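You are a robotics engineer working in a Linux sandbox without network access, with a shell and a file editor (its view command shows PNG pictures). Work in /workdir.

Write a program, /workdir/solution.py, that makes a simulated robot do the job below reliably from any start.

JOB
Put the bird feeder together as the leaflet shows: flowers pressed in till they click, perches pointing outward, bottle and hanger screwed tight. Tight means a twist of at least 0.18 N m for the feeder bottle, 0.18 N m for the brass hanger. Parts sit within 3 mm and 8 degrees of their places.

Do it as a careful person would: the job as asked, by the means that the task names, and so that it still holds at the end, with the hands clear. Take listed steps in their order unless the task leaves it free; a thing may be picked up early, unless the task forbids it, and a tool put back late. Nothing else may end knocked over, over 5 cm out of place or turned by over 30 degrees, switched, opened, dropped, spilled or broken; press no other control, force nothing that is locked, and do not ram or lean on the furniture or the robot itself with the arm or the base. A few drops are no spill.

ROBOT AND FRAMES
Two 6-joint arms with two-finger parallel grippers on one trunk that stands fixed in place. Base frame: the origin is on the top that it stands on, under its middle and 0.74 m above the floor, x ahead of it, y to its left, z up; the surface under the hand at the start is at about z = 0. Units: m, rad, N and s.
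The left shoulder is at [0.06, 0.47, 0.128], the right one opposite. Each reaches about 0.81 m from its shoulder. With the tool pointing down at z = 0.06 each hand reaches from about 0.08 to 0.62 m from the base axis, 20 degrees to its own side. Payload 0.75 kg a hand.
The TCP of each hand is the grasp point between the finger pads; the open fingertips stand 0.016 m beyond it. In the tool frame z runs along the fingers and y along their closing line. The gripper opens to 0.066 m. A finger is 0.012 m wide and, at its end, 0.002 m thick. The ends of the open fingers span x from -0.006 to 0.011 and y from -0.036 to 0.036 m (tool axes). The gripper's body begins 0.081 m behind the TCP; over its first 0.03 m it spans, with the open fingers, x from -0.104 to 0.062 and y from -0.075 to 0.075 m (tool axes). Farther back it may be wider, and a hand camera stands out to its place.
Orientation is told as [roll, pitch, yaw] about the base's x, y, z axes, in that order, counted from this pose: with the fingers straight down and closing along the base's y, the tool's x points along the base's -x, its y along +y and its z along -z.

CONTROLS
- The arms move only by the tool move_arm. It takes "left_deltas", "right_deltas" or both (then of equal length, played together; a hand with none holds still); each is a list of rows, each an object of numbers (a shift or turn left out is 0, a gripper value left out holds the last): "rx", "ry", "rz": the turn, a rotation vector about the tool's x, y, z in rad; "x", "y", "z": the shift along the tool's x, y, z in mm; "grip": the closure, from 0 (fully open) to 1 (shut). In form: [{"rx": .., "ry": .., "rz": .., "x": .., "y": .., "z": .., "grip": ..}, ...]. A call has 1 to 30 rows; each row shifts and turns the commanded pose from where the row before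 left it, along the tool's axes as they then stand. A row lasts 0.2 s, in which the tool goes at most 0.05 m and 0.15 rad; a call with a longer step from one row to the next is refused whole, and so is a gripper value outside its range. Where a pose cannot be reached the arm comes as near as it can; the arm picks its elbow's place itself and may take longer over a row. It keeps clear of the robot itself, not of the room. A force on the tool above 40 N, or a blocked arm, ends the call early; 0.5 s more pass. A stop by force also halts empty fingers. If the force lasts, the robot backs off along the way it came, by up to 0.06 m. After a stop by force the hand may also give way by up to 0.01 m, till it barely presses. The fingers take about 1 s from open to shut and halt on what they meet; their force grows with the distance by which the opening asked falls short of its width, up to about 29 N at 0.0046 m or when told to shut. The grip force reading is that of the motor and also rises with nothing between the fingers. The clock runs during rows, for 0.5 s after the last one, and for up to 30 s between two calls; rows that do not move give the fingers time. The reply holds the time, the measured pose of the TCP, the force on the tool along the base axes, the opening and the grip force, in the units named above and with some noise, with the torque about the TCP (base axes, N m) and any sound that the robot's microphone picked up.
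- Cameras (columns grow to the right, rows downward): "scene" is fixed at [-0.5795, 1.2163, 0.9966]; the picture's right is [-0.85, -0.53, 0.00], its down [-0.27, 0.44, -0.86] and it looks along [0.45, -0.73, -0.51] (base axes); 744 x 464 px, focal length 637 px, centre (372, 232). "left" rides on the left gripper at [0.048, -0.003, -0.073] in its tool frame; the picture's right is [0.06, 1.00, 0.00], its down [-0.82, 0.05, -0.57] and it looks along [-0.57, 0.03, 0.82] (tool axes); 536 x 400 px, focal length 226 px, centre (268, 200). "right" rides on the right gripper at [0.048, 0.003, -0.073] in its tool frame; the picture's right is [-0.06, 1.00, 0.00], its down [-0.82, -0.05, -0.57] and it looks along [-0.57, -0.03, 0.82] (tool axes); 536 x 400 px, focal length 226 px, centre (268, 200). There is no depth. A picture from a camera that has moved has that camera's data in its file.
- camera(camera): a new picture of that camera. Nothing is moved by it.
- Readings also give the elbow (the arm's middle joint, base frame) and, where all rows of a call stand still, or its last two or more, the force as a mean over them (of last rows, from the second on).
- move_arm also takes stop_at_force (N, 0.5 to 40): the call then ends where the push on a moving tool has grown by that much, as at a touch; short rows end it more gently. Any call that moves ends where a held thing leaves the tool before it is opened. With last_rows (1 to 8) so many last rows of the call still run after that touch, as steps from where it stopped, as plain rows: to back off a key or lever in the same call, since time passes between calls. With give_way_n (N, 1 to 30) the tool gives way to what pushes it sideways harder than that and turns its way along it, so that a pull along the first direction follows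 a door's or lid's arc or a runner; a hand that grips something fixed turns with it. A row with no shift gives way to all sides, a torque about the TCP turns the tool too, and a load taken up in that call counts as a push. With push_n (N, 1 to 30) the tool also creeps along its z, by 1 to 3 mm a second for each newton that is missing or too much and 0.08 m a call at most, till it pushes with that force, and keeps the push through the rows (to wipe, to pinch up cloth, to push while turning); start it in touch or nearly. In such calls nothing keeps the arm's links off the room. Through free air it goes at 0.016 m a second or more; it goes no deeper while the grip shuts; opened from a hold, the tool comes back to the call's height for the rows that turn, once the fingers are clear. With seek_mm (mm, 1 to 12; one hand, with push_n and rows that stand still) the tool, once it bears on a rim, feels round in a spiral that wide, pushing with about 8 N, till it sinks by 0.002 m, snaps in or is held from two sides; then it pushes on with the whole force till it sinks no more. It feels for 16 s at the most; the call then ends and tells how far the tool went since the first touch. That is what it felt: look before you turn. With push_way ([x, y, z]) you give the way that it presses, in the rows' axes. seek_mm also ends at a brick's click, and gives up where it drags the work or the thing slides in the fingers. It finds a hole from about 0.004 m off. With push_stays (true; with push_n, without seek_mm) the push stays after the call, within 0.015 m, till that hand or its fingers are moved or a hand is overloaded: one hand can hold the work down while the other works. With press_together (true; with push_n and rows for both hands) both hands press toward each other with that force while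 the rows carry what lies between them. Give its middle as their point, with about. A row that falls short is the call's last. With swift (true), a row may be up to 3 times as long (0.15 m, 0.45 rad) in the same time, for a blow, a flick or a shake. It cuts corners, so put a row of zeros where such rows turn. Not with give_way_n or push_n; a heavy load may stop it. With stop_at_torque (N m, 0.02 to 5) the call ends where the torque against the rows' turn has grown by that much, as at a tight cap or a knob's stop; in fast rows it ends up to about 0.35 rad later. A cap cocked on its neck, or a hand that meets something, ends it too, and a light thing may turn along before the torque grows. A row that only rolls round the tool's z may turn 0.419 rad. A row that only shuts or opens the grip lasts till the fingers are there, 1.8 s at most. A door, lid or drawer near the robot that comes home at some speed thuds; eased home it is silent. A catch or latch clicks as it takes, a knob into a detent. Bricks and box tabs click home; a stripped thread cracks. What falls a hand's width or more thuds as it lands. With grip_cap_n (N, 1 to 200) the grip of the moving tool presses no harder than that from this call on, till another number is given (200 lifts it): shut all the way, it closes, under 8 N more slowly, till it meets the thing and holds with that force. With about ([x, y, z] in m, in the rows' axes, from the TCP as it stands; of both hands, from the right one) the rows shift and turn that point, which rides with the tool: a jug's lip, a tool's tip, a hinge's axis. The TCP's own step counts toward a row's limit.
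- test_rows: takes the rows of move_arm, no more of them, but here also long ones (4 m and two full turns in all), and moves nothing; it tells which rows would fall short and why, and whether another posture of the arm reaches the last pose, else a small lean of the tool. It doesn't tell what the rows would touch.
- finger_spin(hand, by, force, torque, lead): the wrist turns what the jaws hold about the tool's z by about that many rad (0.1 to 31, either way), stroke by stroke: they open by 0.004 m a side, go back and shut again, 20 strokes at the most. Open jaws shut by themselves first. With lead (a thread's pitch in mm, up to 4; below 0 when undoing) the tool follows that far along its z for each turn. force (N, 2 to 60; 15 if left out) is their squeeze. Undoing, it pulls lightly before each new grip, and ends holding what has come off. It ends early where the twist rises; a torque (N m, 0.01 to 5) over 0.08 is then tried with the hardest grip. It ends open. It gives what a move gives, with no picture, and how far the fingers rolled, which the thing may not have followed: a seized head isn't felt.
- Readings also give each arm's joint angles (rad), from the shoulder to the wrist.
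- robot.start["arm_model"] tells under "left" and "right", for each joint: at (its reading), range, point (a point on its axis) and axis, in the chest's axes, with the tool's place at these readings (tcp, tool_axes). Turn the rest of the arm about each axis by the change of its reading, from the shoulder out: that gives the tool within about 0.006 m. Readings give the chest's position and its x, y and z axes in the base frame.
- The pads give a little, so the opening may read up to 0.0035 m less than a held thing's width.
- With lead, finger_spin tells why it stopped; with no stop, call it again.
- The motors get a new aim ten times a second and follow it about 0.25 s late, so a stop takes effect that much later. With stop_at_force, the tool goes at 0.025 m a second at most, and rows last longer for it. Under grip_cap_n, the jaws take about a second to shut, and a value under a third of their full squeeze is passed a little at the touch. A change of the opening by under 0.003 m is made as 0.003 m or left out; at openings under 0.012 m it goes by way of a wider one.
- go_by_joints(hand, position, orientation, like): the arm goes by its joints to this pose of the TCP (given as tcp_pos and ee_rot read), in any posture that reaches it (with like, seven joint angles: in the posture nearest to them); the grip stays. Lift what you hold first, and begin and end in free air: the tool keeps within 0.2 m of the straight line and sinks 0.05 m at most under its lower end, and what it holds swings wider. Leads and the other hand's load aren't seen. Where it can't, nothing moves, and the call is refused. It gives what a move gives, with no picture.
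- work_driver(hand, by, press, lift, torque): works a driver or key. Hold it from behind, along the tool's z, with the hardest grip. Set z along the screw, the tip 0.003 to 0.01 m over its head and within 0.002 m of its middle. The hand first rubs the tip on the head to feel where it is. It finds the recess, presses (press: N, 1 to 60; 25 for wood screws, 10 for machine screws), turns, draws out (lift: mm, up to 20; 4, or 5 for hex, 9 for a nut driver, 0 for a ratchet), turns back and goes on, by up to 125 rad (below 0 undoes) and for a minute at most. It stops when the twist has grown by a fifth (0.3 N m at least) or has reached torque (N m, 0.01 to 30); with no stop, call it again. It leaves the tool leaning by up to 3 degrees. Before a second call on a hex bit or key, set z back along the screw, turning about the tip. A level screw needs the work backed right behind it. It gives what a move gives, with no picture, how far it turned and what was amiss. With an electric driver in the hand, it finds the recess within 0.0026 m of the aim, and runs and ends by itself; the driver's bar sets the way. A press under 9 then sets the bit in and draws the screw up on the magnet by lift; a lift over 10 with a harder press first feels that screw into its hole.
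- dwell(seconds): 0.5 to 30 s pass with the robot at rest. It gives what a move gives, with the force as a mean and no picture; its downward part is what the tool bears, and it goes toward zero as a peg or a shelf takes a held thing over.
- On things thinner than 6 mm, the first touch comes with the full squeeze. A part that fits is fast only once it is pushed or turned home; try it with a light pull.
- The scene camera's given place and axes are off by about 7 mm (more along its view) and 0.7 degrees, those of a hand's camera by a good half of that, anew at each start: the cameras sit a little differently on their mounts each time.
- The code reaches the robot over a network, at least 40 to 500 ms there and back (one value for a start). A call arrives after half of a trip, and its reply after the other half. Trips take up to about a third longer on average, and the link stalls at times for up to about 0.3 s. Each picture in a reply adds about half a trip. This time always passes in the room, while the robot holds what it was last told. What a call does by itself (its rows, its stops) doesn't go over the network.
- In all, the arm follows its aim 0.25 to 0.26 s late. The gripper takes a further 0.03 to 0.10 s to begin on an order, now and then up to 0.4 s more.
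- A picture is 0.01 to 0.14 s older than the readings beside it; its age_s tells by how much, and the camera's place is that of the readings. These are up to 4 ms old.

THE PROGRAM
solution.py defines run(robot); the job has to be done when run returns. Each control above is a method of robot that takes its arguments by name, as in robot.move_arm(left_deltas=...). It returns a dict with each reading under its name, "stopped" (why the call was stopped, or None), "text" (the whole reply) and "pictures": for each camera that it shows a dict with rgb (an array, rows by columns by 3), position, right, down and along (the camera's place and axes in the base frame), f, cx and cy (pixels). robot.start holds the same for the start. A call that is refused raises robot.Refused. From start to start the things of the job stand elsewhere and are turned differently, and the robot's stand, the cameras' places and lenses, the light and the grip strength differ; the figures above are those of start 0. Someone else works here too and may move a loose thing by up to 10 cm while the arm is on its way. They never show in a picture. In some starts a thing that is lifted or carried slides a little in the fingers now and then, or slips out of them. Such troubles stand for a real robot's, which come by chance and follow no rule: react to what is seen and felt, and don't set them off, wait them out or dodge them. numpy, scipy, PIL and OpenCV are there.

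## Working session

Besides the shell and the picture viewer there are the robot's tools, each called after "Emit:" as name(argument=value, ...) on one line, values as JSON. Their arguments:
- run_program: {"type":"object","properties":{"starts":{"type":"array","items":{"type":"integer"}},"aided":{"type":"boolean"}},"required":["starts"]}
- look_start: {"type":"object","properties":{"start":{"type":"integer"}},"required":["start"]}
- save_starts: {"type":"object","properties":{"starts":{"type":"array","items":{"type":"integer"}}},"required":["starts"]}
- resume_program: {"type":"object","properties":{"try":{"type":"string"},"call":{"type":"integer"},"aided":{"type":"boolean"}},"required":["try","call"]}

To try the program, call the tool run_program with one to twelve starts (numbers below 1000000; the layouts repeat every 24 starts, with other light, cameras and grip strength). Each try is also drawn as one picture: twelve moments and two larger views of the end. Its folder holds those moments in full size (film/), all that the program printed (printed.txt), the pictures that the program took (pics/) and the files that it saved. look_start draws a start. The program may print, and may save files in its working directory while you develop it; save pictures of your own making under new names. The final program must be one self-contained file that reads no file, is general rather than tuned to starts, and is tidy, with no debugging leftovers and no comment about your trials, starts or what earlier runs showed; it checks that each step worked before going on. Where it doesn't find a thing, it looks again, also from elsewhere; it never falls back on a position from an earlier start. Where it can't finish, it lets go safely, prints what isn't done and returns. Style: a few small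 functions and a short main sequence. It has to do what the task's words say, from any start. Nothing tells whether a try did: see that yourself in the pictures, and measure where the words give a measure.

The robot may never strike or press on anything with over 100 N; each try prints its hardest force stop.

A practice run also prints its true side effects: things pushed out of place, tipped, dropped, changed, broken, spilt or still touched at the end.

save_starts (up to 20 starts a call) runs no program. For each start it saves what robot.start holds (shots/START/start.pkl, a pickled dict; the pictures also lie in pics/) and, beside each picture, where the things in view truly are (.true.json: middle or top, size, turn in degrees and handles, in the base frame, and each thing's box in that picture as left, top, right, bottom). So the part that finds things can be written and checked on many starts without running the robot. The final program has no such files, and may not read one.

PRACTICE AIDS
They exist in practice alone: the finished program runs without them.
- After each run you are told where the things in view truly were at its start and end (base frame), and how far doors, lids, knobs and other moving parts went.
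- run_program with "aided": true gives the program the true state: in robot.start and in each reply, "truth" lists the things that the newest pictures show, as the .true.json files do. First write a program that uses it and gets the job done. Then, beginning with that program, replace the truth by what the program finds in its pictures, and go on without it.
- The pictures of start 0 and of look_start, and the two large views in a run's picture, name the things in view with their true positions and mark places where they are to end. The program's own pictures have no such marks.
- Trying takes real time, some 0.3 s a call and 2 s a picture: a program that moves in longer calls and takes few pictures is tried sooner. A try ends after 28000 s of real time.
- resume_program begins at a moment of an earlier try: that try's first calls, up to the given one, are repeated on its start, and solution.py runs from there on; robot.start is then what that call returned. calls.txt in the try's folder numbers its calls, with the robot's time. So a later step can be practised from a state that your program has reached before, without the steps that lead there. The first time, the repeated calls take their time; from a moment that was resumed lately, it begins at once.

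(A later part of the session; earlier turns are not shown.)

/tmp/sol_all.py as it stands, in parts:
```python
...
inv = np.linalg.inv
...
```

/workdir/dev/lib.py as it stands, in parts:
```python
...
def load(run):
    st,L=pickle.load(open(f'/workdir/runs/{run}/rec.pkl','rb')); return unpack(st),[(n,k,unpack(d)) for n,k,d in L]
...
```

```bash
cd /workdir && ls runs | tail -3 && cat runs/$(ls runs | tail -1)/out.txt
```

```text
020_start31
020_start34
021_start0
#7 0 [2.07 2.71 5.8 ] [ 265.3 -113.6   25.4] [ -2.05 -13.35  -1.01   2.4   -8.45  -3.48] [-1.8, -1.1, 2.3] [-0.29, 0.22, -0.06]
#8 0 [1.57 1.41 2.9 ] [ 265.8 -112.3   25.3] [-2.58 -7.66  1.2   2.45 -8.34 -4.05] [0.5, 0.3, 4.3] [-0.27, 0.19, -0.05]
#9 0 [ 1.27 -0.29  1.7 ] [ 266.1 -110.6   23.5] [-3.07 -4.04 -0.08  0.15  0.33 -5.26] [1.2, 3.5, 6.8] [-0.34, 0.11, 0.02]
#10 0 [ 1.17 -0.09  1.7 ] [ 266.2 -110.8   20.5] [-2.6  -4.81  1.22  0.1  -2.2  -3.77] [0.9, 3.2, 6.4] [-0.35, 0.11, 0.03]
#11 0 [0.97 0.51 2.1 ] [ 266.4 -111.4   17.1] [-1.44 -4.45 -1.    0.04 -0.35 -1.57] [-0.2, 1.9, 5.1] [-0.24, 0.03, 0.02]
#12 0 [0.87 0.91 0.2 ] [ 266.5 -111.8   16. ] [-0.74 -1.19  1.34  0.02 -7.94 -0.86] [0.5, 1.0, 10.2] [-0.4, 0.14, 0.01]
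#13 0 [ 0.87  0.91 -2.7 ] [ 266.5 -111.8   15.9] [ -0.74   5.31   2.28   0.02 -13.38  -0.86] [0.2, 1.6, 15.8] [-0.45, 0.23, 0.02]
#14 0 [ 0.87  0.91 -5.7 ] [ 266.5 -111.8   15.9] [ -0.74  11.01   5.01   0.02 -21.81  -0.86] [0.3, 0.7, 20.8] [-0.57, 0.25, 0.0]
#15 0 [ 0.97  1.01 -8.7 ] [ 266.4 -111.9   15.9] [  0.15  18.73   4.34  -2.48 -25.87   1.51] [-1.4, -0.5, 25.0] [-0.67, 0.34, 0.01]
#16 side [-2.49  2.91 -8.7 ] [ 266.4 -111.8   15.9] [  7.84  18.54   4.65   2.21 -25.99   6.43] [1.2, -3.4, 25.3] [-0.66, 0.4, 0.03]
#17 side [-5.85  4.81 -8.7 ] [ 266.3 -111.7   15.9] [ 14.83  19.63   2.77   8.19 -23.25   9.87] [3.6, -4.7, 27.1] [-0.71, 0.45, 0.05]
#18 side [ 7.8  -2.79 -8.7 ] [ 266.5 -112.1   15.9] [-15.02  20.29   1.67 -11.91 -22.83  -8.07] [-5.6, 2.4, 24.5] [-0.69, 0.43, -0.05]
#19 side [ 0.97  1.01 -8.7 ] [ 266.4 -111.9   15.9] [  0.64  20.83   0.77  -3.75 -20.4    2.76] [0.2, -0.3, 23.9] [-0.65, 0.47, -0.01]
#20 side [ 3.87  6.21 -8.7 ] [ 266.5 -111.9   15.9] [  0.85  32.91 -19.73  -3.73 -18.99   2.93] [-14.6, -26.3, 21.8] [0.14, -0.02, -0.04]
#21 side [-1.83 -3.99 -9.  ] [ 266.2 -112.1   16.2] [ 0.46 14.67 12.2  -3.82 -9.67  2.69] [3.7, 8.7, 21.2] [-0.57, 0.39, -0.02]
#26 -35 [ -3.59  -5.99 -10.88] [ 252.6 -136.7   21. ] [ -1.76  20.05   9.49  18.6    5.06 -16.32] [-0.8, -3.4, 22.3] [-0.46, 0.3, -0.01]
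#27 -35 [ -4.69  -7.63 -14.79] [ 252.7 -136.8   20.9] [ 0.83 28.82 11.53 -1.64  5.49  2.24] [-3.6, -4.0, 23.7] [-0.08, -0.02, 0.0]
#28 -35 [ -5.8   -9.36 -18.77] [ 252.8 -136.8   20.9] [ 1.83 37.74 13.86 -8.61  5.43  9.91] [-4.2, -4.0, 28.2] [-0.3, 0.19, -0.02]
#33 35 [2.71 3.84 6.42] [ 273.9 -120.3   21.5] [  0.51 -12.11  -6.38   6.25  -4.36  -4.21] [-3.7, -2.4, 1.0] [-0.16, 0.25, 0.15]
#34 35 [1.11 2.54 4.02] [ 275.5 -119.    20.9] [ 0.14 -6.98 -3.23  7.34 -1.25 -3.8 ] [-0.8, -0.1, 4.1] [-0.14, 0.21, 0.18]
#35 35 [0.61 2.04 2.02] [ 276.  -118.5   19.9] [-0.09 -2.17 -2.6   7.75 -0.99 -4.32] [-0.1, 0.3, 6.1] [-0.18, 0.19, 0.18]
#36 35 [0.61 1.84 1.52] [ 276.  -118.3   17.4] [-0.43 -1.55 -1.62  8.06 -2.09 -5.63] [1.0, 0.3, 5.3] [-0.17, 0.18, 0.19]
#37 35 [0.11 1.44 1.72] [ 276.5 -117.9   14.2] [-0.08 -2.82 -0.19  7.18 -1.01 -4.01] [4.5, 2.5, 5.0] [-0.14, 0.2, 0.21]
#38 35 [0.41 1.74 1.42] [ 276.2 -118.2   11.5] [-0.05 -1.15 -1.97  7.19 -0.9  -3.96] [2.9, 3.0, 5.3] [-0.18, 0.25, 0.19]
#39 35 [0.41 1.84 0.02] [ 276.2 -118.3    9.9] [ 0.62  2.08 -2.4   6.61 -3.11 -6.39] [5.3, 2.4, 8.9] [-0.24, 0.26, 0.23]
#40 35 [ 0.31  1.94 -2.88] [ 276.3 -118.4    9.8] [  1.69   7.35  -0.61   7.16 -10.44  -9.63] [0.0, -3.2, 11.3] [-0.22, 0.19, 0.12]
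#41 35 [ 0.31  1.94 -5.78] [ 276.3 -118.4    9.7] [  2.42  12.68   1.07   7.61 -17.57 -13.08] [-4.2, -8.5, 17.1] [-0.21, -0.01, 0.0]
#42 35 [ 0.31  1.94 -8.78] [ 276.3 -118.4    9.7] [  3.6   19.84  -0.24   5.79 -21.37 -12.35] [0.0, -5.8, 21.6] [-0.39, 0.38, 0.19]
#43 35 [  0.31   2.04 -11.68] [ 276.3 -118.5    9.6] [  5.89  25.42  -0.51   2.39 -27.93 -11.73] [4.2, -4.7, 26.0] [-0.48, 0.81, 0.45]
#48 15 [1.48 3.95 7.33] [ 268.  -111.2   23.9] [  1.51 -17.89  -1.56   0.37  -9.51   1.26] [-0.6, -2.5, 0.7] [-0.23, 0.15, -0.03]
#49 15 [1.08 3.45 4.63] [ 268.4 -110.7   23.6] [  1.71 -13.68   1.8    0.42 -14.08   1.45] [-2.4, -2.9, 2.5] [-0.26, 0.16, -0.05]
#50 15 [-0.52  0.95  2.73] [ 270.  -108.2   22.5] [ 2.   -9.11  3.94  0.47 -4.79  1.72] [1.8, 4.0, 3.8] [-0.23, 0.16, 0.0]
#51 15 [-0.62  0.45  2.23] [ 270.1 -107.7   20. ] [ 1.65 -8.49  5.11  0.38 -4.58  1.4 ] [1.2, 1.3, 4.6] [-0.28, 0.13, -0.01]
#52 15 [-0.82  0.35  1.63] [ 270.3 -107.6   17.6] [ 1.92 -8.1   6.73  0.45 -6.59  1.64] [0.8, 1.2, 4.4] [-0.29, 0.18, 0.02]
#53 15 [-0.62  0.45  0.93] [ 270.1 -107.7   15.3] [ 1.65 -5.14  4.51  0.38 -5.34  1.4 ] [3.0, 4.5, 5.3] [-0.25, 0.19, 0.03]
#54 15 [-0.62  0.35 -1.57] [ 270.1 -107.6   14.8] [  1.55  -1.28   7.22   0.35 -11.9    1.3 ] [4.4, 9.1, 14.5] [-0.4, 0.28, -0.04]
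#55 15 [-0.62  0.35 -4.57] [ 270.1 -107.6   14.8] [  1.55   4.99   7.9    0.35 -16.86   1.3 ] [5.3, 8.0, 18.0] [-0.42, 0.27, -0.02]
#56 15 [-0.62  0.45 -7.57] [ 270.1 -107.7   14.8] [  1.66  10.94   9.     0.38 -22.9    1.4 ] [4.2, 5.7, 22.8] [-0.54, 0.33, -0.02]
#57 15 [ -0.62   0.45 -10.57] [ 270.1 -107.7   14.8] [  1.66  17.34   9.47   0.37 -27.78   1.4 ] [2.8, 4.4, 25.7] [-0.6, 0.35, 0.0]
```

```bash
cd /workdir && python -c "
import pickle, numpy as np
np.set_printoptions(precision=3, suppress=True, linewidth=200)
L = pickle.load(open('runs/021_start0/k.pkl','rb'))
dq = np.array([l[1]-l[2] for l in L]); tau = np.array([-l[4].T @ l[3] for l in L]); tags=[l[0] for l in L]
groups = [0 if t in (0,'side') else {-35:1,35:2,15:3}[t] for t in tags]
for j in range(6):
    A = np.c_[dq[:,j], np.eye(4)[groups]]
    c,res,_,_ = np.linalg.lstsq(A, tau[:,j], rcond=None)
    print(j, c, np.std(A@c - tau[:,j]), np.std(tau[:,j]))
for t,d,u in zip(tags,dq,tau): print(t, d*1000, u)
"
```

```text
0 [155.338  -0.044  -0.259   0.219  -0.196] 0.42436524840520423 0.7689507514887235
1 [251.092   3.87    1.444   2.72    5.072] 1.3809455506331767 3.514550959770177
2 [490.483   2.587  -0.602   2.411   0.45 ] 1.392261404452113 2.7471299578337702
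3 [38.293 -0.007 -0.135 -0.746 -0.008] 0.2575191895901683 0.3712332210127377
4 [73.289  0.362  0.865 -0.421  0.768] 0.9533821685215521 1.2824518100853353
5 [ 4.262 -0.002 -0.    -0.002 -0.014] 0.03624995820313308 0.0430001588621695
0 [ -2.046 -13.346  -1.009   2.405  -8.45   -3.48 ] [-0.356  0.395 -0.455 -0.24  -0.729 -0.059]
0 [-2.577 -7.661  1.196  2.447 -8.341 -4.051] [ 0.167  1.498  0.947 -0.004 -0.217 -0.05 ]
0 [-3.069 -4.044 -0.081  0.145  0.326 -5.262] [-0.31   2.847  2.71  -0.042  0.407  0.022]
0 [-2.6   -4.81   1.215  0.095 -2.205 -3.765] [-0.366  2.639  2.445 -0.05   0.312  0.032]
0 [-1.437 -4.446 -0.999  0.04  -0.354 -1.571] [-0.484  2.059  1.631 -0.093  0.107  0.022]
0 [-0.736 -1.194  1.335  0.02  -7.941 -0.86 ] [-0.037  3.926  2.55   0.059 -0.155  0.011]
0 [ -0.737   5.309   2.276   0.022 -13.385  -0.862] [-0.279  6.194  4.005 -0.069 -0.142  0.021]
0 [ -0.737  11.008   5.007   0.022 -21.815  -0.862] [-0.037  8.066  4.873  0.041 -0.381  0.001]
0 [  0.15   18.726   4.343  -2.481 -25.871   1.505] [-0.408  9.456  5.102 -0.124 -0.857  0.009]
side [  7.843  18.543   4.646   2.209 -25.993   6.429] [ 1.102  9.424  4.705  0.451 -1.121  0.031]
side [ 14.83   19.635   2.771   8.189 -23.252   9.866] [ 2.209 10.107  5.115  0.904 -1.163  0.055]
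side [-15.017  20.288   1.666 -11.907 -22.83   -8.066] [-2.45   9.226  5.061 -1.06  -0.845 -0.059]
side [  0.64   20.831   0.765  -3.753 -20.4     2.764] [ 0.144  9.062  5.152 -0.032 -0.696 -0.015]
side [  0.85   32.914 -19.732  -3.728 -18.987   2.929] [ 0.242  5.77  -5.566  0.02  -5.785 -0.041]
side [ 0.464 14.668 12.2   -3.816 -9.671  2.69 ] [-0.45   9.117  8.188 -0.25   1.37  -0.024]
-35 [ -1.764  20.055   9.487  18.599   5.058 -16.315] [ 0.398  7.678  4.708  0.025  1.031 -0.022]
-35 [ 0.831 28.82  11.532 -1.644  5.492  2.236] [-0.429  8.499  4.841 -0.01   1.324  0.028]
-35 [ 1.826 37.744 13.864 -8.614  5.425  9.914] [-0.608  9.905  5.755 -0.099  1.411 -0.025]
35 [  0.515 -12.115  -6.375   6.248  -4.36   -4.207] [-0.931 -0.359 -1.59   0.132 -1.222 -0.027]
35 [ 0.141 -6.981 -3.228  7.343 -1.252 -3.797] [-0.439  1.31   0.375 -0.306 -0.703  0.02 ]
35 [-0.086 -2.168 -2.604  7.752 -0.991 -4.315] [-0.28   2.18   1.052 -0.466 -0.67   0.006]
35 [-0.426 -1.554 -1.62   8.058 -2.088 -5.63 ] [ 0.097  1.966  1.174 -0.33  -0.432  0.022]
35 [-0.084 -2.823 -0.194  7.182 -1.007 -4.006] [ 0.833  2.321  2.538 -0.474  0.35   0.047]
35 [-0.053 -1.151 -1.975  7.19  -0.901 -3.965] [ 0.182  2.291  2.247 -0.675  0.063 -0.003]
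35 [ 0.624  2.079 -2.397  6.613 -3.114 -6.393] [ 1.115  3.841  3.405 -0.713  0.129 -0.003]
35 [  1.688   7.347  -0.606   7.157 -10.444  -9.625] [ 0.572  3.951  1.231 -0.365 -1.298 -0.064]
35 [  2.421  12.682   1.068   7.614 -17.575 -13.082] [ 0.362  5.621  0.193 -0.225 -2.626 -0.099]
35 [  3.601  19.842  -0.241   5.792 -21.368 -12.352] [ 1.064  7.583  2.437 -0.805 -2.443 -0.147]
35 [  5.891  25.416  -0.512   2.393 -27.931 -11.731] [ 2.043  9.403  4.297 -1.171 -2.455 -0.112]
15 [  1.508 -17.89   -1.565   0.371  -9.508   1.265] [ 0.335 -0.24  -0.948  0.116 -0.786 -0.025]
15 [  1.714 -13.682   1.801   0.422 -14.082   1.453] [-0.208  0.346 -1.012 -0.151 -1.15  -0.046]
15 [ 2.004 -9.113  3.937  0.47  -4.788  1.722] [-0.189  1.771  2.007 -0.107  0.384  0.006]
15 [ 1.653 -8.488  5.108  0.38  -4.583  1.401] [ 0.172  1.806  1.268  0.095 -0.192 -0.016]
15 [ 1.917 -8.101  6.726  0.446 -6.588  1.638] [ 0.018  1.661  1.093  0.018 -0.272  0.022]
15 [ 1.655 -5.138  4.512  0.379 -5.338  1.398] [0.112 2.517 2.663 0.046 0.485 0.038]
15 [  1.547  -1.284   7.224   0.353 -11.904   1.3  ] [-0.277  6.729  6.057 -0.2    0.784 -0.029]
15 [  1.548   4.993   7.902   0.35  -16.859   1.302] [ 0.26   8.126  6.633  0.082  0.517 -0.014]
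15 [  1.657  10.941   8.997   0.375 -22.901   1.4  ] [ 0.344  9.713  6.667  0.128 -0.331 -0.016]
15 [  1.658  17.342   9.473   0.373 -27.778   1.402] [ 0.09  10.659  6.614  0.041 -0.873  0.001]
```

```bash
cd /workdir && sed -n 1,400p runs/020_start28/out.txt | cut -c1-210 | sed -n 40,140p
```

```text
#159    TEXT move_arm the left tool went since the first touch: [0.0001, 0.0, -0.0059]
#159    TEXT move_arm heard: snap
#159 STOP move_arm stopped in row 5 (left hand): it sank and bears again, or is held from two sides; the commanded pose is now the measured one
#162 in place flower [-0.12 -0.05 -0.43] [-0.18 -0.16  0.15] 0.7 55 colour 0.9 dish 0.79
#162 CHECKPOINT flower3 162
#166 plan flower [530.15 361.68  13.09] 0 left tilts 15 15 0 [207.66 -52.13  25.81]
#172 pick flower left miss [-0.01 -0.26  0.78] q 0.64 open 0.0263 32.9
#176 held flower [-0.03  0.17 -1.44] [0.01 0.03 0.05] q 0.61 45 44 open 0.0263
#176 dish [ 0.35 -0.79  0.26] [-0.2  -0.12 -0.01] 0.82 240
#181 lined [ 0.62  0.22 -0.94]
#182 lower 0.004 [ 0.25 -0.    6.73] [3.6, -7.1, 4.2]
#183    TEXT move_arm the left tool went since the first touch: [-0.0015, -0.0063, -0.0067]
#183    TEXT move_arm heard: snap
#183 STOP move_arm stopped in row 5 (left hand): it sank and bears again, or is held from two sides; the commanded pose is now the measured one
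#186 in place flower [-0.22  0.04  0.87] [-0.05 -0.18 -0.07] 0.64 50 colour 0.93 dish 0.79
#186 CHECKPOINT perch0 186
#191 plan perch [ 142.98 -277.58   22.31] 90 right tilts 15 15 None [ 129.6 -290.     7.7]
#199 pick perch right miss [-0.85  0.85 -1.36] q 0.8 open 0.0148 33.1
#202 held perch [7.59 0.84 1.29] [ 0.28  6.09 -0.06] q 0.46 1 24 open 0.0148
#204 put [ 0.92  2.05 -0.95] [1.2, -1.8, 12.3]
#209 plan perch [ 489.9  -185.3     7.98] 25 right tilts 25 0 1 [301.4  -52.96  11.49]
#215 pick perch right miss [-1.23  1.58 -0.36] q 0.83 open 0.0148 33.6
#218 held perch [-0.03  0.77 -1.23] [-0.01 -0.12 -0.58] q 0.68 55 54 open 0.0148
#218 dish [-0.28 -0.26  0.3 ] [-0.07 -0.07 -0.2 ] 0.72 169
#221 lined [0.42 0.3  0.09]
#222 lower 0.006999999999999999 [-0.07  0.48  9.6 ] [-1.2, -0.8, -0.4]
#224 held perch [ 0.07  0.1  -0.07] [ 0.01 -0.09  0.31] q 0.65 53 53 open 0.0148
#224 over [-0.76  0.4   0.33] [ 1.44 -1.07 -5.15] 0.5
#227 in place perch [-0.11  0.04 -0.01] [-0.11 -0.28 -4.83] 0.74 84 colour 0.69 dish 0.67
#227 CHECKPOINT perch1 227
#231 plan perch [ 444.39 -406.64    8.45] 25 right tilts 25 0 2 [160.14  21.68  11.95]
#238 pick perch right miss [ 1.   -1.   -0.89] q 0.72 open 0.0148 33.3
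#241 held perch [0.14 0.88 1.05] [-0.01 -0.11 -0.13] q 0.72 55 56 open 0.0148
#241 dish [-0.44  0.48 -0.15] [0.29 0.06 0.08] 0.72 180
#243 lined [-0.03 -0.58 -0.22]
#244 lower 0.006999999999999999 [ 0.11 -0.29  9.76] [-1.9, -9.4, -1.7]
#246 held perch [ 0.12  0.03 -0.06] [ 0.   -0.08  0.1 ] q 0.69 52 52 open 0.0148
#246 over [-0.45  0.36  5.59] [-2.07 -0.96  6.74] 0.39
#247    TEXT move_arm the right tool went since the first touch: [-0.0001, -0.0042, -0.0063]
#248 held perch [-0.07  0.03  0.94] [-0.03  0.2   0.99] q 0.59 46 51 open 0.0148
#248 over [-0.88 -1.9  -4.16] [-2.94 -0.41  0.3 ] 0.39
#251 in place perch [ 0.18  0.21 -0.8 ] [0.31 2.59 0.22] 0.63 70 colour 0.66 dish 0.7
#251 CHECKPOINT perch2 251
#255 plan perch [ 112.48 -287.35   22.32] 91 right tilts 14 15 None [ 452.3  -137.64    7.7 ]
#260 STOP move_arm stopped in row 3 (right hand): the force on the tool passed its limit at 47 N (the readings are from after the stop); the commanded pose is now the measured one
#261 STOP move_arm stopped in row 2 (right hand): the force on the tool passed its limit at 65 N (the readings are from after the stop); the commanded pose is now the measured one
#262 STOP move_arm stopped in row 2 (right hand): the force on the tool passed its limit at 51 N (the readings are from after the stop); the commanded pose is now the measured one
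#263 STOP move_arm stopped in row 2 (right hand): the force on the tool passed its limit at 50 N (the readings are from after the stop); the commanded pose is now the measured one
#264 STOP move_arm stopped in row 4 (right hand): the force on the tool passed its limit at 61 N (the readings are from after the stop); the commanded pose is now the measured one
#267 pick perch right miss [-0.11  0.09 -4.29] q 0.82 open 0.0148 33.0
#271 held perch [2.13 0.83 0.18] [0.18 1.99 0.7 ] q 0.1 1 4 open 0.0148
#273 put [-0.64  1.17  0.65] [2.1, -0.1, 1.6]
#278 plan perch [ 440.39 -113.98   22.16] 91 left tilts 46 45 1 [273.05  48.18  11.82]
#283 SETBACK the perch is not where it was
#289 SETBACK there is no way to move the perch
#299 SETBACK there is no way to move the perch
#303 SETBACK there is no way to move the perch
#309 SETBACK there is no way to move the perch
#317 SETBACK there is no way to move the perch
#321 SETBACK there is no way to move the perch
#321 TROUBLE there were too many setbacks
```

```bash
cd /workdir && cat dev/show.py dev/tr.py | head -80; grep -n "camera" runs/020_start28/calls.txt | sed -n 50,90p | cut -c1-100
```

```text
# show.py run calls... [r=radius] [c=x,y] [s=scale] [n=cols] [f=0]
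from lib import *; from sol import *
a=[int(x) for x in sys.argv[2:] if '=' not in x]; o=dict(x.split('=') for x in sys.argv[2:] if '=' in x)
r=int(o.get('r',0)); c=eval(o.get('c','(268,185)')); s=float(o.get('s',1 if not r else 250/r)); ims=[]
run=os.path.basename(glob.glob(f'/workdir/runs/{sys.argv[1]}*')[0])
st,L=pickle.load(open(f'/workdir/runs/{run}/rec.pkl','rb')); fp=f'/workdir/runs/{run}/fits.pkl'; base,F=pickle.load(open(fp,'rb')) if os.path.exists(fp) else (0,[])
cams=[i+1+base for i,x in enumerate(L) if x[0]=='camera']; a=[max(k for k in cams if k<=n) for n in a]
for n in a:
    _,k,d=L[n-1-base]; D=unpack(d)['pictures'][k['camera']]; im=D['rgb']
    p=Picture.__new__(Picture); p.f=D['f']; p.middle=np.array([D['cx'],D['cy']])-.5; p.view=p.eye=np.eye(4); p.size=im.shape[:2]
    im=crop(im,c,r,s,.75) if r else cv2.resize(im,None,fx=s,fy=s); off=np.array(c)-r if r else 0; done=[]
    for _,name,T,q,su in sorted([f for f in F if f[0]==n and o.get('f')!='0'],key=lambda f:-f[3]*f[4]):
        kind=getattr(S,name.upper()); ce=apply(T,kind.centre)
        if any(k2 is kind and norm(ce-c2)<kind.radius for k2,c2 in done): continue
        done.append((kind,ce))
        for col,P,N in p.expected_edges(kind,T.astype(float)):
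            for u in (p.project(P,T)[0]-off)*s:
                if abs(u).max()<1e4: cv2.circle(im,(int(round(u[0])),int(round(u[1]))),1 if s>1.5 else 0,(0,255,255),-1)
    ims.append(im)
grid(ims,min(int(o.get('n',3)),len(ims)),'/workdir/v.png',a)
# tr.py run from to [names]
from lib import *
run=os.path.basename(glob.glob(f'/workdir/runs/{sys.argv[1]}*')[0]); a,b=int(sys.argv[2]),int(sys.argv[3]); names=sys.argv[4:]
st,L=pickle.load(open(f'/workdir/runs/{run}/rec.pkl','rb')); base=pickle.load(open(f'/workdir/runs/{run}/fits.pkl','rb'))[0]
for n in range(a,b+1):
    name,k,d=L[n-1-base]
    if isinstance(d,str): print(n,d); continue
    if name=='camera':
        print(n,'camera',k['camera'],[(t['name'].split()[-1],np.round(np.array(t['centre'])*1000,1).tolist(),{x:t[x] for x in t if x not in('name','centre','size','box','handles','top')}) for t in d.get('truth',[]) if any(x in t['name'] for x in names)]); continue
    h='left' if 'left_deltas' in k or k.get('hand')=='left' else 'right'; o='left' if h=='right' else 'right'
    print(n,name[:4],h,len(k.get(h+'_deltas',[])),{x:v for x,v in k.items() if x in('push_n','grip_cap_n','stop_at_torque','seek_mm')},np.array(d[h+'_tcp_pos'])*1000,'q5',d[h+'_joint angles'][6],'F',d[h+'_ft_force'],'T',d[h+'_torque'],'op',d[h+'_opening'],'|',np.array(d[o+'_tcp_pos'])*1000,d[o+'_ft_force'],d[o+'_torque'][2])
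202:202 482.0 s camera
209:209 500.1 s camera
212:212 504.8 s camera
218:218 517.7 s camera
224:224 527.7 s camera
227:227 532.4 s camera
231:231 541.1 s camera
235:235 556.0 s camera
241:241 569.9 s camera
246:246 578.1 s camera
248:248 595.6 s camera
251:251 600.2 s camera
255:255 607.4 s camera
259:259 619.8 s camera
271:271 637.4 s camera
278:278 649.9 s camera
283:283 665.2 s camera
287:287 681.8 s camera
289:289 686.9 s camera
295:295 710.2 s camera
299:299 728.8 s camera
301:301 735.2 s camera
303:303 739.8 s camera
306:306 752.2 s camera
309:309 765.1 s camera
311:311 770.2 s camera
313:313 775.0 s camera
315:315 781.0 s camera
317:317 787.1 s camera
319:319 793.6 s camera
321:321 797.9 s camera
```

```bash
cd /workdir && python dev/show.py 020_start28 191 202 259 271 278 283 287 289 301 n=3 s=0.9
```

```text
(no output)
```

View /workdir/v.png

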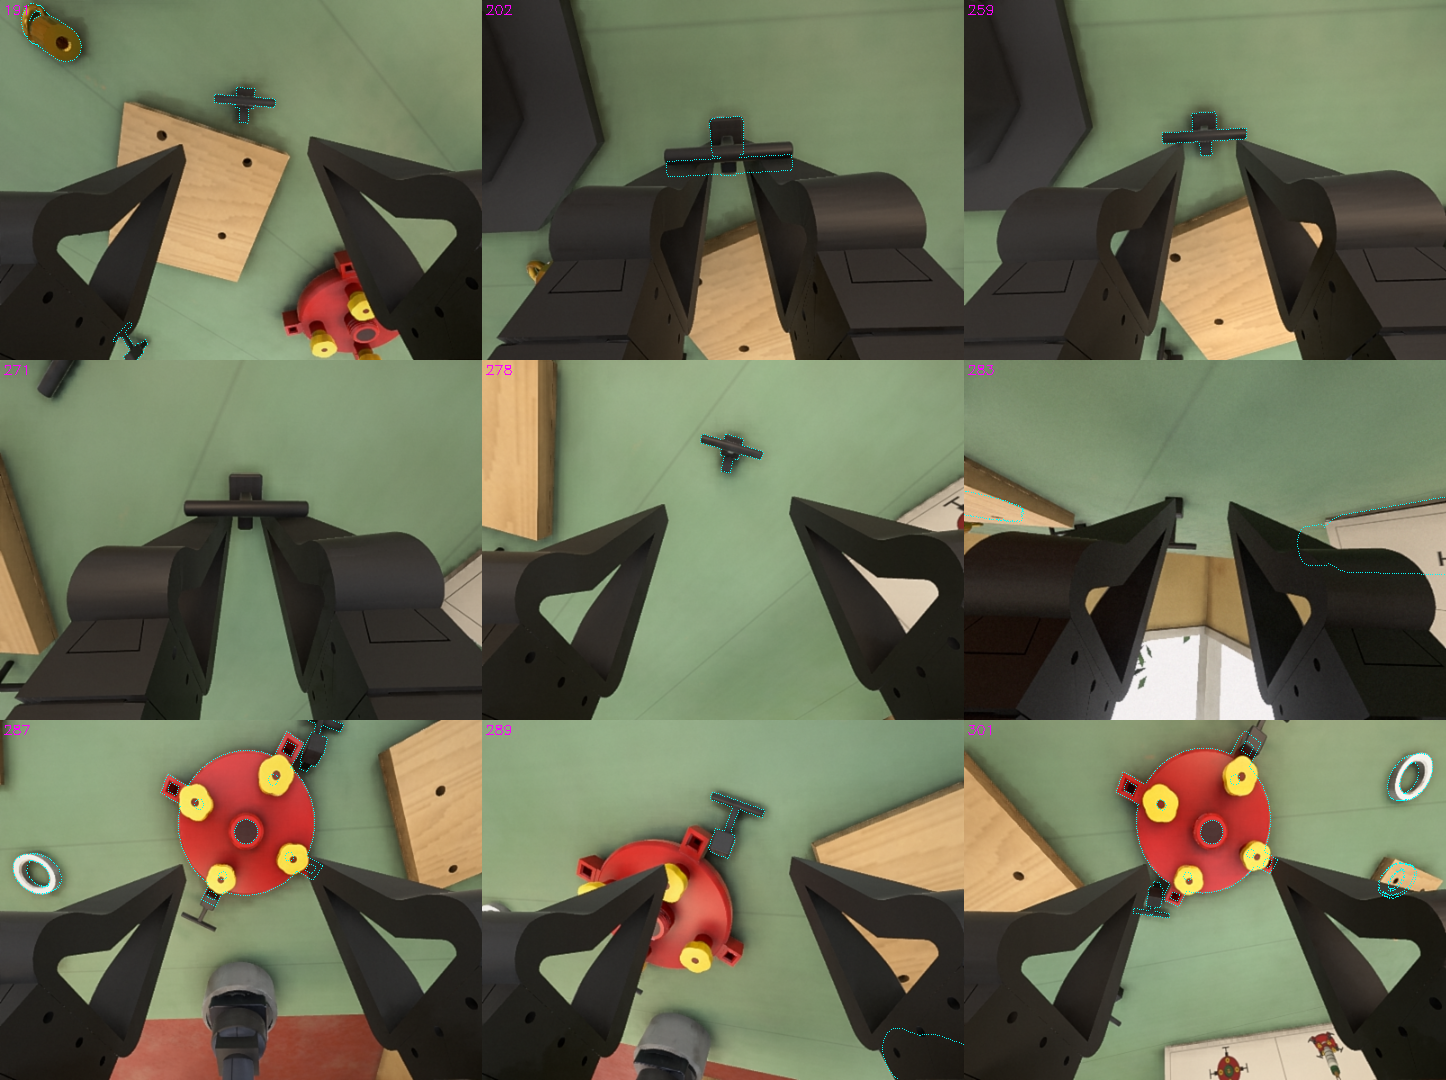

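```bash
cd /workdir && python dev/tr.py 020_start28 238 290 perch dish | grep camera | cut -c1-700; python dev/show.py 020_start28 241 246 248 251 255 287 n=3 s=0.9 f=0
```

```text
241 camera right [('dish', [228.0, -13.0, 22.0], {'yaw': 154.0, 'tilt': 0, 'foot_top_z': [0.0, 0.044]}), ('perch', [144.0, 28.0, 53.0], {'yaw': 154.0, 'tilt': 0, 'foot_top_z': [0.038, 0.067]}), ('perch', [312.0, -56.0, 26.0], {'yaw': -31.0, 'tilt': 0, 'foot_top_z': [0.011, 0.04]}), ('perch', [110.0, -288.0, 23.0], {'yaw': 1.0, 'tilt': 90, 'foot_top_z': [0.0, 0.045]}), ('perch', [343.0, -337.0, 15.0], {'yaw': -179.0, 'tilt': 90, 'foot_top_z': [-0.013, 0.043]}), ('holder', [247.0, -254.0, 9.0], {'yaw': -66.0, 'tilt': 0, 'foot_top_z': [0.0, 0.018]})]
246 camera right [('dish', [224.0, -16.0, 22.0], {'yaw': 147.0, 'tilt': 1, 'foot_top_z': [-0.001, 0.046]}), ('perch', [143.0, 33.0, 32.0], {'yaw': 154.0, 'tilt': 2, 'foot_top_z': [0.017, 0.047]}), ('perch', [303.0, -68.0, 27.0], {'yaw': -36.0, 'tilt': 1, 'foot_top_z': [0.012, 0.042]}), ('perch', [110.0, -288.0, 23.0], {'yaw': 1.0, 'tilt': 90, 'foot_top_z': [0.0, 0.045]}), ('perch', [343.0, -337.0, 15.0], {'yaw': -179.0, 'tilt': 90, 'foot_top_z': [-0.013, 0.043]}), ('holder', [247.0, -254.0, 9.0], {'yaw': -66.0, 'tilt': 0, 'foot_top_z': [0.0, 0.018]})]
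248 camera right [('dish', [225.0, -19.0, 27.0], {'yaw': 148.0, 'tilt': 5, 'foot_top_z': [-0.004, 0.057]}), ('perch', [144.0, 30.0, 23.0], {'yaw': 150.0, 'tilt': 3, 'foot_top_z': [0.008, 0.039]}), ('perch', [303.0, -70.0, 38.0], {'yaw': -36.0, 'tilt': 5, 'foot_top_z': [0.022, 0.055]}), ('perch', [110.0, -288.0, 23.0], {'yaw': 1.0, 'tilt': 90, 'foot_top_z': [0.0, 0.045]}), ('perch', [343.0, -337.0, 15.0], {'yaw': -179.0, 'tilt': 90, 'foot_top_z': [-0.013, 0.043]}), ('holder', [247.0, -254.0, 9.0], {'yaw': -66.0, 'tilt': 0, 'foot_top_z': [0.0, 0.018]})]
251 camera right [('dish', [226.0, -20.0, 22.0], {'yaw': 148.0, 'tilt': 0, 'foot_top_z': [0.0, 0.044]}), ('perch', [145.0, 30.0, 25.0], {'yaw': 148.0, 'tilt': 4, 'foot_top_z': [0.009, 0.041]}), ('perch', [302.0, -88.0, 8.0], {'yaw': -19.0, 'tilt': 26, 'foot_top_z': [-0.015, 0.031]}), ('perch', [110.0, -288.0, 23.0], {'yaw': 1.0, 'tilt': 90, 'foot_top_z': [0.0, 0.045]}), ('perch', [343.0, -337.0, 15.0], {'yaw': -179.0, 'tilt': 90, 'foot_top_z': [-0.013, 0.043]}), ('holder', [247.0, -254.0, 9.0], {'yaw': -66.0, 'tilt': 0, 'foot_top_z': [0.0, 0.018]})]
255 camera right [('dish', [226.0, -20.0, 22.0], {'yaw': 148.0, 'tilt': 0, 'foot_top_z': [0.0, 0.044]}), ('perch', [145.0, 30.0, 25.0], {'yaw': 148.0, 'tilt': 4, 'foot_top_z': [0.009, 0.041]}), ('perch', [302.0, -88.0, 8.0], {'yaw': -19.0, 'tilt': 26, 'foot_top_z': [-0.015, 0.031]}), ('perch', [110.0, -288.0, 23.0], {'yaw': 1.0, 'tilt': 90, 'foot_top_z': [0.0, 0.045]}), ('perch', [343.0, -337.0, 15.0], {'yaw': -179.0, 'tilt': 90, 'foot_top_z': [-0.013, 0.043]}), ('holder', [247.0, -254.0, 9.0], {'yaw': -66.0, 'tilt': 0, 'foot_top_z': [0.0, 0.018]})]
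259 camera right [('dish', [226.0, -20.0, 22.0], {'yaw': 148.0, 'tilt': 0, 'foot_top_z': [0.0, 0.044]}), ('perch', [145.0, 30.0, 25.0], {'yaw': 148.0, 'tilt': 4, 'foot_top_z': [0.009, 0.041]}), ('perch', [302.0, -88.0, 8.0], {'yaw': -19.0, 'tilt': 26, 'foot_top_z': [-0.015, 0.031]}), ('perch', [109.0, -288.0, 23.0], {'yaw': 71.0, 'tilt': 90, 'foot_top_z': [0.0, 0.045]}), ('perch', [343.0, -337.0, 15.0], {'yaw': -179.0, 'tilt': 90, 'foot_top_z': [-0.013, 0.043]}), ('holder', [247.0, -254.0, 9.0], {'yaw': -66.0, 'tilt': 0, 'foot_top_z': [0.0, 0.018]})]
271 camera right [('dish', [226.0, -20.0, 22.0], {'yaw': 148.0, 'tilt': 0, 'foot_top_z': [0.0, 0.044]}), ('perch', [145.0, 30.0, 25.0], {'yaw': 148.0, 'tilt': 4, 'foot_top_z': [0.009, 0.041]}), ('perch', [302.0, -88.0, 8.0], {'yaw': -19.0, 'tilt': 26, 'foot_top_z': [-0.015, 0.031]}), ('perch', [436.0, -113.0, 40.0], {'yaw': -60.0, 'tilt': 89, 'foot_top_z': [0.017, 0.062]}), ('perch', [343.0, -337.0, 15.0], {'yaw': -179.0, 'tilt': 90, 'foot_top_z': [-0.013, 0.043]}), ('holder', [247.0, -254.0, 9.0], {'yaw': -66.0, 'tilt': 0, 'foot_top_z': [0.0, 0.018]})]
278 camera right [('dish', [226.0, -20.0, 22.0], {'yaw': 148.0, 'tilt': 0, 'foot_top_z': [0.0, 0.044]}), ('perch', [145.0, 30.0, 25.0], {'yaw': 148.0, 'tilt': 4, 'foot_top_z': [0.009, 0.041]}), ('perch', [302.0, -88.0, 8.0], {'yaw': -19.0, 'tilt': 26, 'foot_top_z': [-0.015, 0.031]}), ('perch', [437.0, -113.0, 23.0], {'yaw': -63.0, 'tilt': 90, 'foot_top_z': [0.0, 0.045]}), ('perch', [343.0, -337.0, 15.0], {'yaw': -179.0, 'tilt': 90, 'foot_top_z': [-0.013, 0.043]}), ('holder', [247.0, -254.0, 9.0], {'yaw': -66.0, 'tilt': 0, 'foot_top_z': [0.0, 0.018]})]
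283 camera left [('dish', [226.0, -20.0, 22.0], {'yaw': 148.0, 'tilt': 0, 'foot_top_z': [0.0, 0.044]}), ('perch', [145.0, 30.0, 25.0], {'yaw': 148.0, 'tilt': 4, 'foot_top_z': [0.009, 0.041]}), ('perch', [302.0, -88.0, 8.0], {'yaw': -19.0, 'tilt': 26, 'foot_top_z': [-0.015, 0.031]}), ('perch', [438.0, -171.0, 23.0], {'yaw': -61.0, 'tilt': 90, 'foot_top_z': [0.0, 0.045]}), ('perch', [343.0, -337.0, 15.0], {'yaw': -179.0, 'tilt': 90, 'foot_top_z': [-0.013, 0.043]}), ('holder', [247.0, -254.0, 9.0], {'yaw': -66.0, 'tilt': 0, 'foot_top_z': [0.0, 0.018]})]
287 camera right [('dish', [226.0, -20.0, 22.0], {'yaw': 148.0, 'tilt': 0, 'foot_top_z': [0.0, 0.044]}), ('perch', [145.0, 30.0, 25.0], {'yaw': 148.0, 'tilt': 4, 'foot_top_z': [0.009, 0.041]}), ('perch', [302.0, -88.0, 8.0], {'yaw': -19.0, 'tilt': 26, 'foot_top_z': [-0.015, 0.031]}), ('perch', [438.0, -171.0, 23.0], {'yaw': -61.0, 'tilt': 90, 'foot_top_z': [0.0, 0.045]}), ('perch', [343.0, -337.0, 15.0], {'yaw': -179.0, 'tilt': 90, 'foot_top_z': [-0.013, 0.043]}), ('holder', [247.0, -254.0, 9.0], {'yaw': -66.0, 'tilt': 0, 'foot_top_z': [0.0, 0.018]})]
289 camera right [('dish', [226.0, -20.0, 22.0], {'yaw': 148.0, 'tilt': 0, 'foot_top_z': [0.0, 0.044]}), ('perch', [145.0, 30.0, 25.0], {'yaw': 148.0, 'tilt': 4, 'foot_top_z': [0.009, 0.041]}), ('perch', [302.0, -88.0, 8.0], {'yaw': -19.0, 'tilt': 26, 'foot_top_z': [-0.015, 0.031]}), ('perch', [438.0, -171.0, 23.0], {'yaw': -61.0, 'tilt': 90, 'foot_top_z': [0.0, 0.045]}), ('perch', [343.0, -337.0, 15.0], {'yaw': -179.0, 'tilt': 90, 'foot_top_z': [-0.013, 0.043]}), ('holder', [247.0, -254.0, 9.0], {'yaw': -66.0, 'tilt': 0, 'foot_top_z': [0.0, 0.018]})]
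```

View /workdir/v.png

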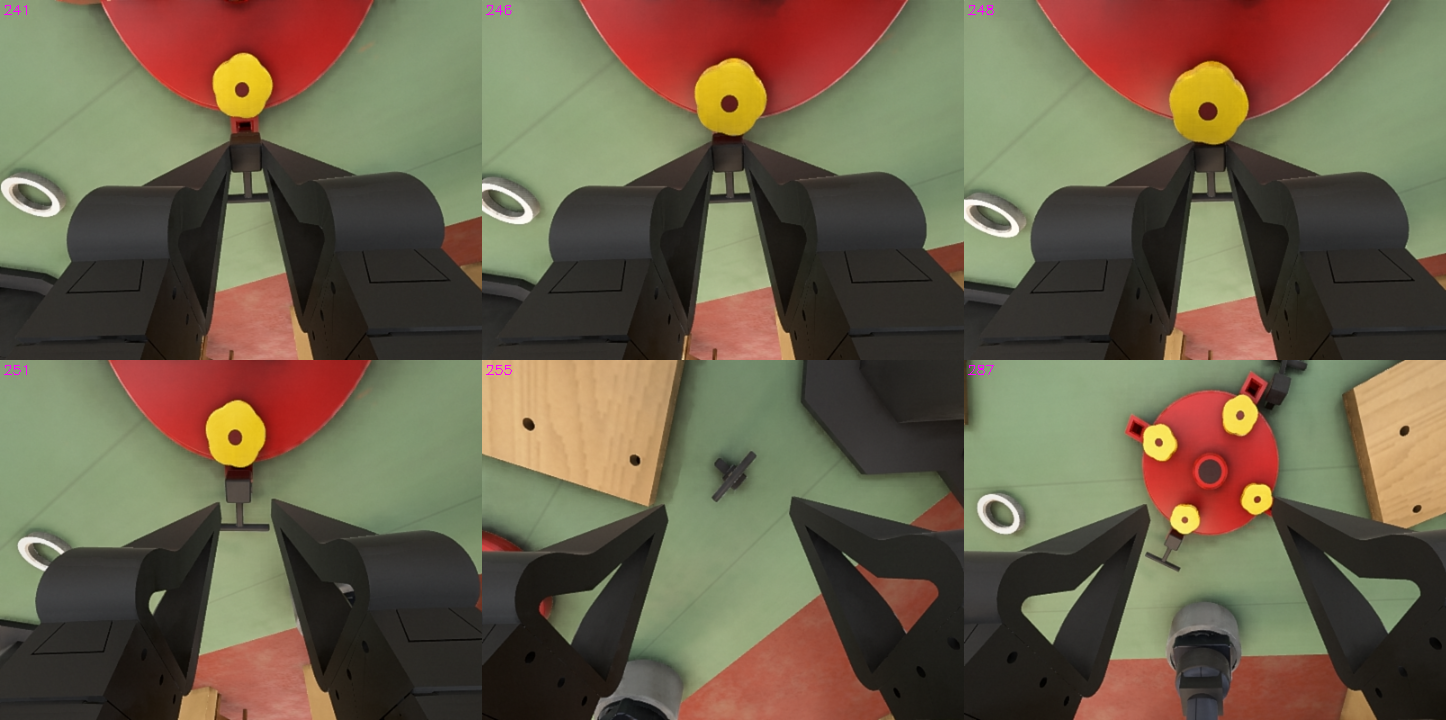

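```bash
cd /workdir && python -c "
import pickle, numpy as np
np.set_printoptions(precision=2, suppress=True, linewidth=200)
L = pickle.load(open('runs/021_start0/k.pkl','rb'))
tags=[l[0] for l in L]; groups = [0 if t in (0,'side') else {-35:1,35:2,15:3}[t] for t in tags]
A=[];b=[];M=[]
for l,g in zip(L,groups):
    m = -np.linalg.inv(l[4].T) * (l[1]-l[2]); M.append(m)
    A.append(np.c_[m[:3,:5], np.kron(np.eye(4)[g], np.eye(3))]); b.append(l[3][:3])
A=np.vstack(A); b=np.concatenate(b)
c=np.linalg.lstsq(A,b,rcond=None)[0]; print(c, np.std(A@c-b)); print(np.sqrt(np.diag(np.linalg.inv(A.T@A)))[:5]*np.std(A@c-b))
K=np.r_[c[:5],15]
for l,m,t in zip(L,M,tags): print(t, (m@K), l[3])
"
```

```text
[148.85 163.54 248.24 -21.49 168.11  -1.47  -2.31   6.54  -2.23  -1.44  11.94   0.44   0.69   6.36  -5.05  -7.9    4.43] 2.572243184426378
[43.83 10.87 20.29 16.38 15.52]
0 [ 2.89  6.79 -0.12 -2.57  1.31 -0.06] [-1.8  -1.1   2.3  -0.29  0.22 -0.06]
0 [ 2.64  6.78  2.07 -2.56  1.25 -0.07] [ 0.5   0.3   4.3  -0.27  0.19 -0.05]
0 [-0.33  2.06 -1.37 -0.38 -0.14 -0.09] [ 1.2   3.5   6.8  -0.34  0.11  0.02]
0 [ 1.12  4.13 -0.08 -1.16  0.38 -0.06] [ 0.9   3.2   6.4  -0.35  0.11  0.03]
0 [-0.03  1.12 -1.42 -0.28  0.01 -0.03] [-0.2   1.9   5.1  -0.24  0.03  0.02]
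0 [ 1.93  3.95  3.72 -1.96  1.05 -0.01] [ 0.5   1.   10.2  -0.4   0.14  0.01]
0 [ 1.83  3.78  8.52 -2.74  1.5  -0.01] [ 0.2   1.6  15.8  -0.45  0.23  0.02]
0 [ 3.35  6.41 14.91 -4.52  2.52 -0.01] [ 0.3   0.7  20.8  -0.57  0.25  0.  ]
0 [ 2.26  3.65 19.06 -4.6   2.63  0.03] [-1.4  -0.5  25.   -0.67  0.34  0.01]
side [ 5.03  2.58 19.13 -4.32  3.34  0.1 ] [ 1.2  -3.4  25.3  -0.66  0.4   0.03]
side [ 5.65 -1.65 17.74 -2.98  3.4   0.16] [ 3.6  -4.7  27.1  -0.71  0.45  0.05]
side [-5.06  2.64 17.49 -4.13  0.62 -0.12] [-5.6   2.4  24.5  -0.69  0.43 -0.05]
side [-0.81 -2.12 16.29 -2.66  1.54  0.05] [ 0.2  -0.3  23.9  -0.65  0.47 -0.01]
side [-14.98 -26.76  14.39   2.5   -1.42   0.04] [-14.6  -26.3   21.8    0.14  -0.02  -0.04]
side [ 5.14  8.34 12.08 -3.2   1.82  0.05] [ 3.7   8.7  21.2  -0.57  0.39 -0.02]
-35 [-0.61 -0.36  8.34  0.48  0.57  0.13] [-0.8  -3.4  22.3  -0.46  0.3  -0.01]
-35 [-0.8  -2.4  12.59  0.14 -0.01  0.07] [-3.6  -4.   23.7  -0.08 -0.02  0.  ]
-35 [-1.11 -4.03 17.34 -0.09 -0.02  0.14] [-4.2  -4.   28.2  -0.3   0.19 -0.02]
35 [-0.2  -1.24 -3.36  0.25  0.98  0.12] [-3.7  -2.4   1.   -0.16  0.25  0.15]
35 [-0.27 -0.33 -2.33  0.22  0.44 -0.04] [-0.8  -0.1   4.1  -0.14  0.21  0.18]
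35 [-1.38 -1.18 -0.75  0.29  0.07 -0.22] [-0.1   0.3   6.1  -0.18  0.19  0.18]
35 [-0.47 -0.38  0.02  0.05  0.31 -0.02] [ 1.    0.3   5.3  -0.17  0.18  0.19]
35 [ 0.86  0.9  -0.61 -0.07  0.43  0.12] [ 4.5   2.5   5.   -0.14  0.2   0.21]
35 [-1.19 -1.01 -0.33  0.23  0.05 -0.19] [ 2.9   3.    5.3  -0.18  0.25  0.19]
35 [-1.61 -2.22  1.54  0.18  0.11 -0.18] [ 5.3   2.4   8.9  -0.24  0.26  0.23]
35 [ 0.99 -1.99  6.15 -0.5   1.14  0.53] [ 0.   -3.2  11.3  -0.22  0.19  0.12]
35 [ 3.33 -1.81 10.7  -1.16  2.1   1.2 ] [-4.2  -8.5  17.1  -0.21 -0.01  0.  ]
35 [ 1.64 -5.   14.27 -1.04  2.    1.12] [ 0.   -5.8  21.6  -0.39  0.38  0.19]
35 [ 2.53 -7.04 18.4  -1.29  2.64  1.53] [ 4.2  -4.7  26.   -0.48  0.81  0.45]
15 [ 5.58  8.61 -0.89 -3.08  1.92 -0.01] [-0.6  -2.5   0.7  -0.23  0.15 -0.03]
15 [ 7.68 12.09  3.   -4.24  2.61 -0.01] [-2.4  -2.9   2.5  -0.26  0.16 -0.05]
15 [ 6.28  9.46  0.68 -2.49  1.62 -0.01] [ 1.8   4.    3.8  -0.23  0.16  0.  ]
15 [ 6.74 10.5   0.97 -2.65  1.69 -0.01] [ 1.2   1.3   4.6  -0.28  0.13 -0.01]
15 [ 8.16 12.76  2.25 -3.33  2.1  -0.01] [ 0.8   1.2   4.4  -0.29  0.18  0.02]
15 [ 5.67  8.66  1.93 -2.37  1.52 -0.01] [ 3.    4.5   5.3  -0.25  0.19  0.03]
15 [ 7.74 12.3   6.36 -3.85  2.37 -0.01] [ 4.4   9.1  14.5  -0.4   0.28 -0.04]
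15 [ 7.62 12.09 10.32 -4.37  2.67 -0.01] [ 5.3   8.   18.   -0.42  0.27 -0.02]
15 [ 8.08 12.82 14.75 -5.22  3.17 -0.01] [ 4.2   5.7  22.8  -0.54  0.33 -0.02]
15 [ 7.78 12.3  18.67 -5.67  3.44 -0.01] [ 2.8   4.4  25.7  -0.6   0.35  0.  ]
```

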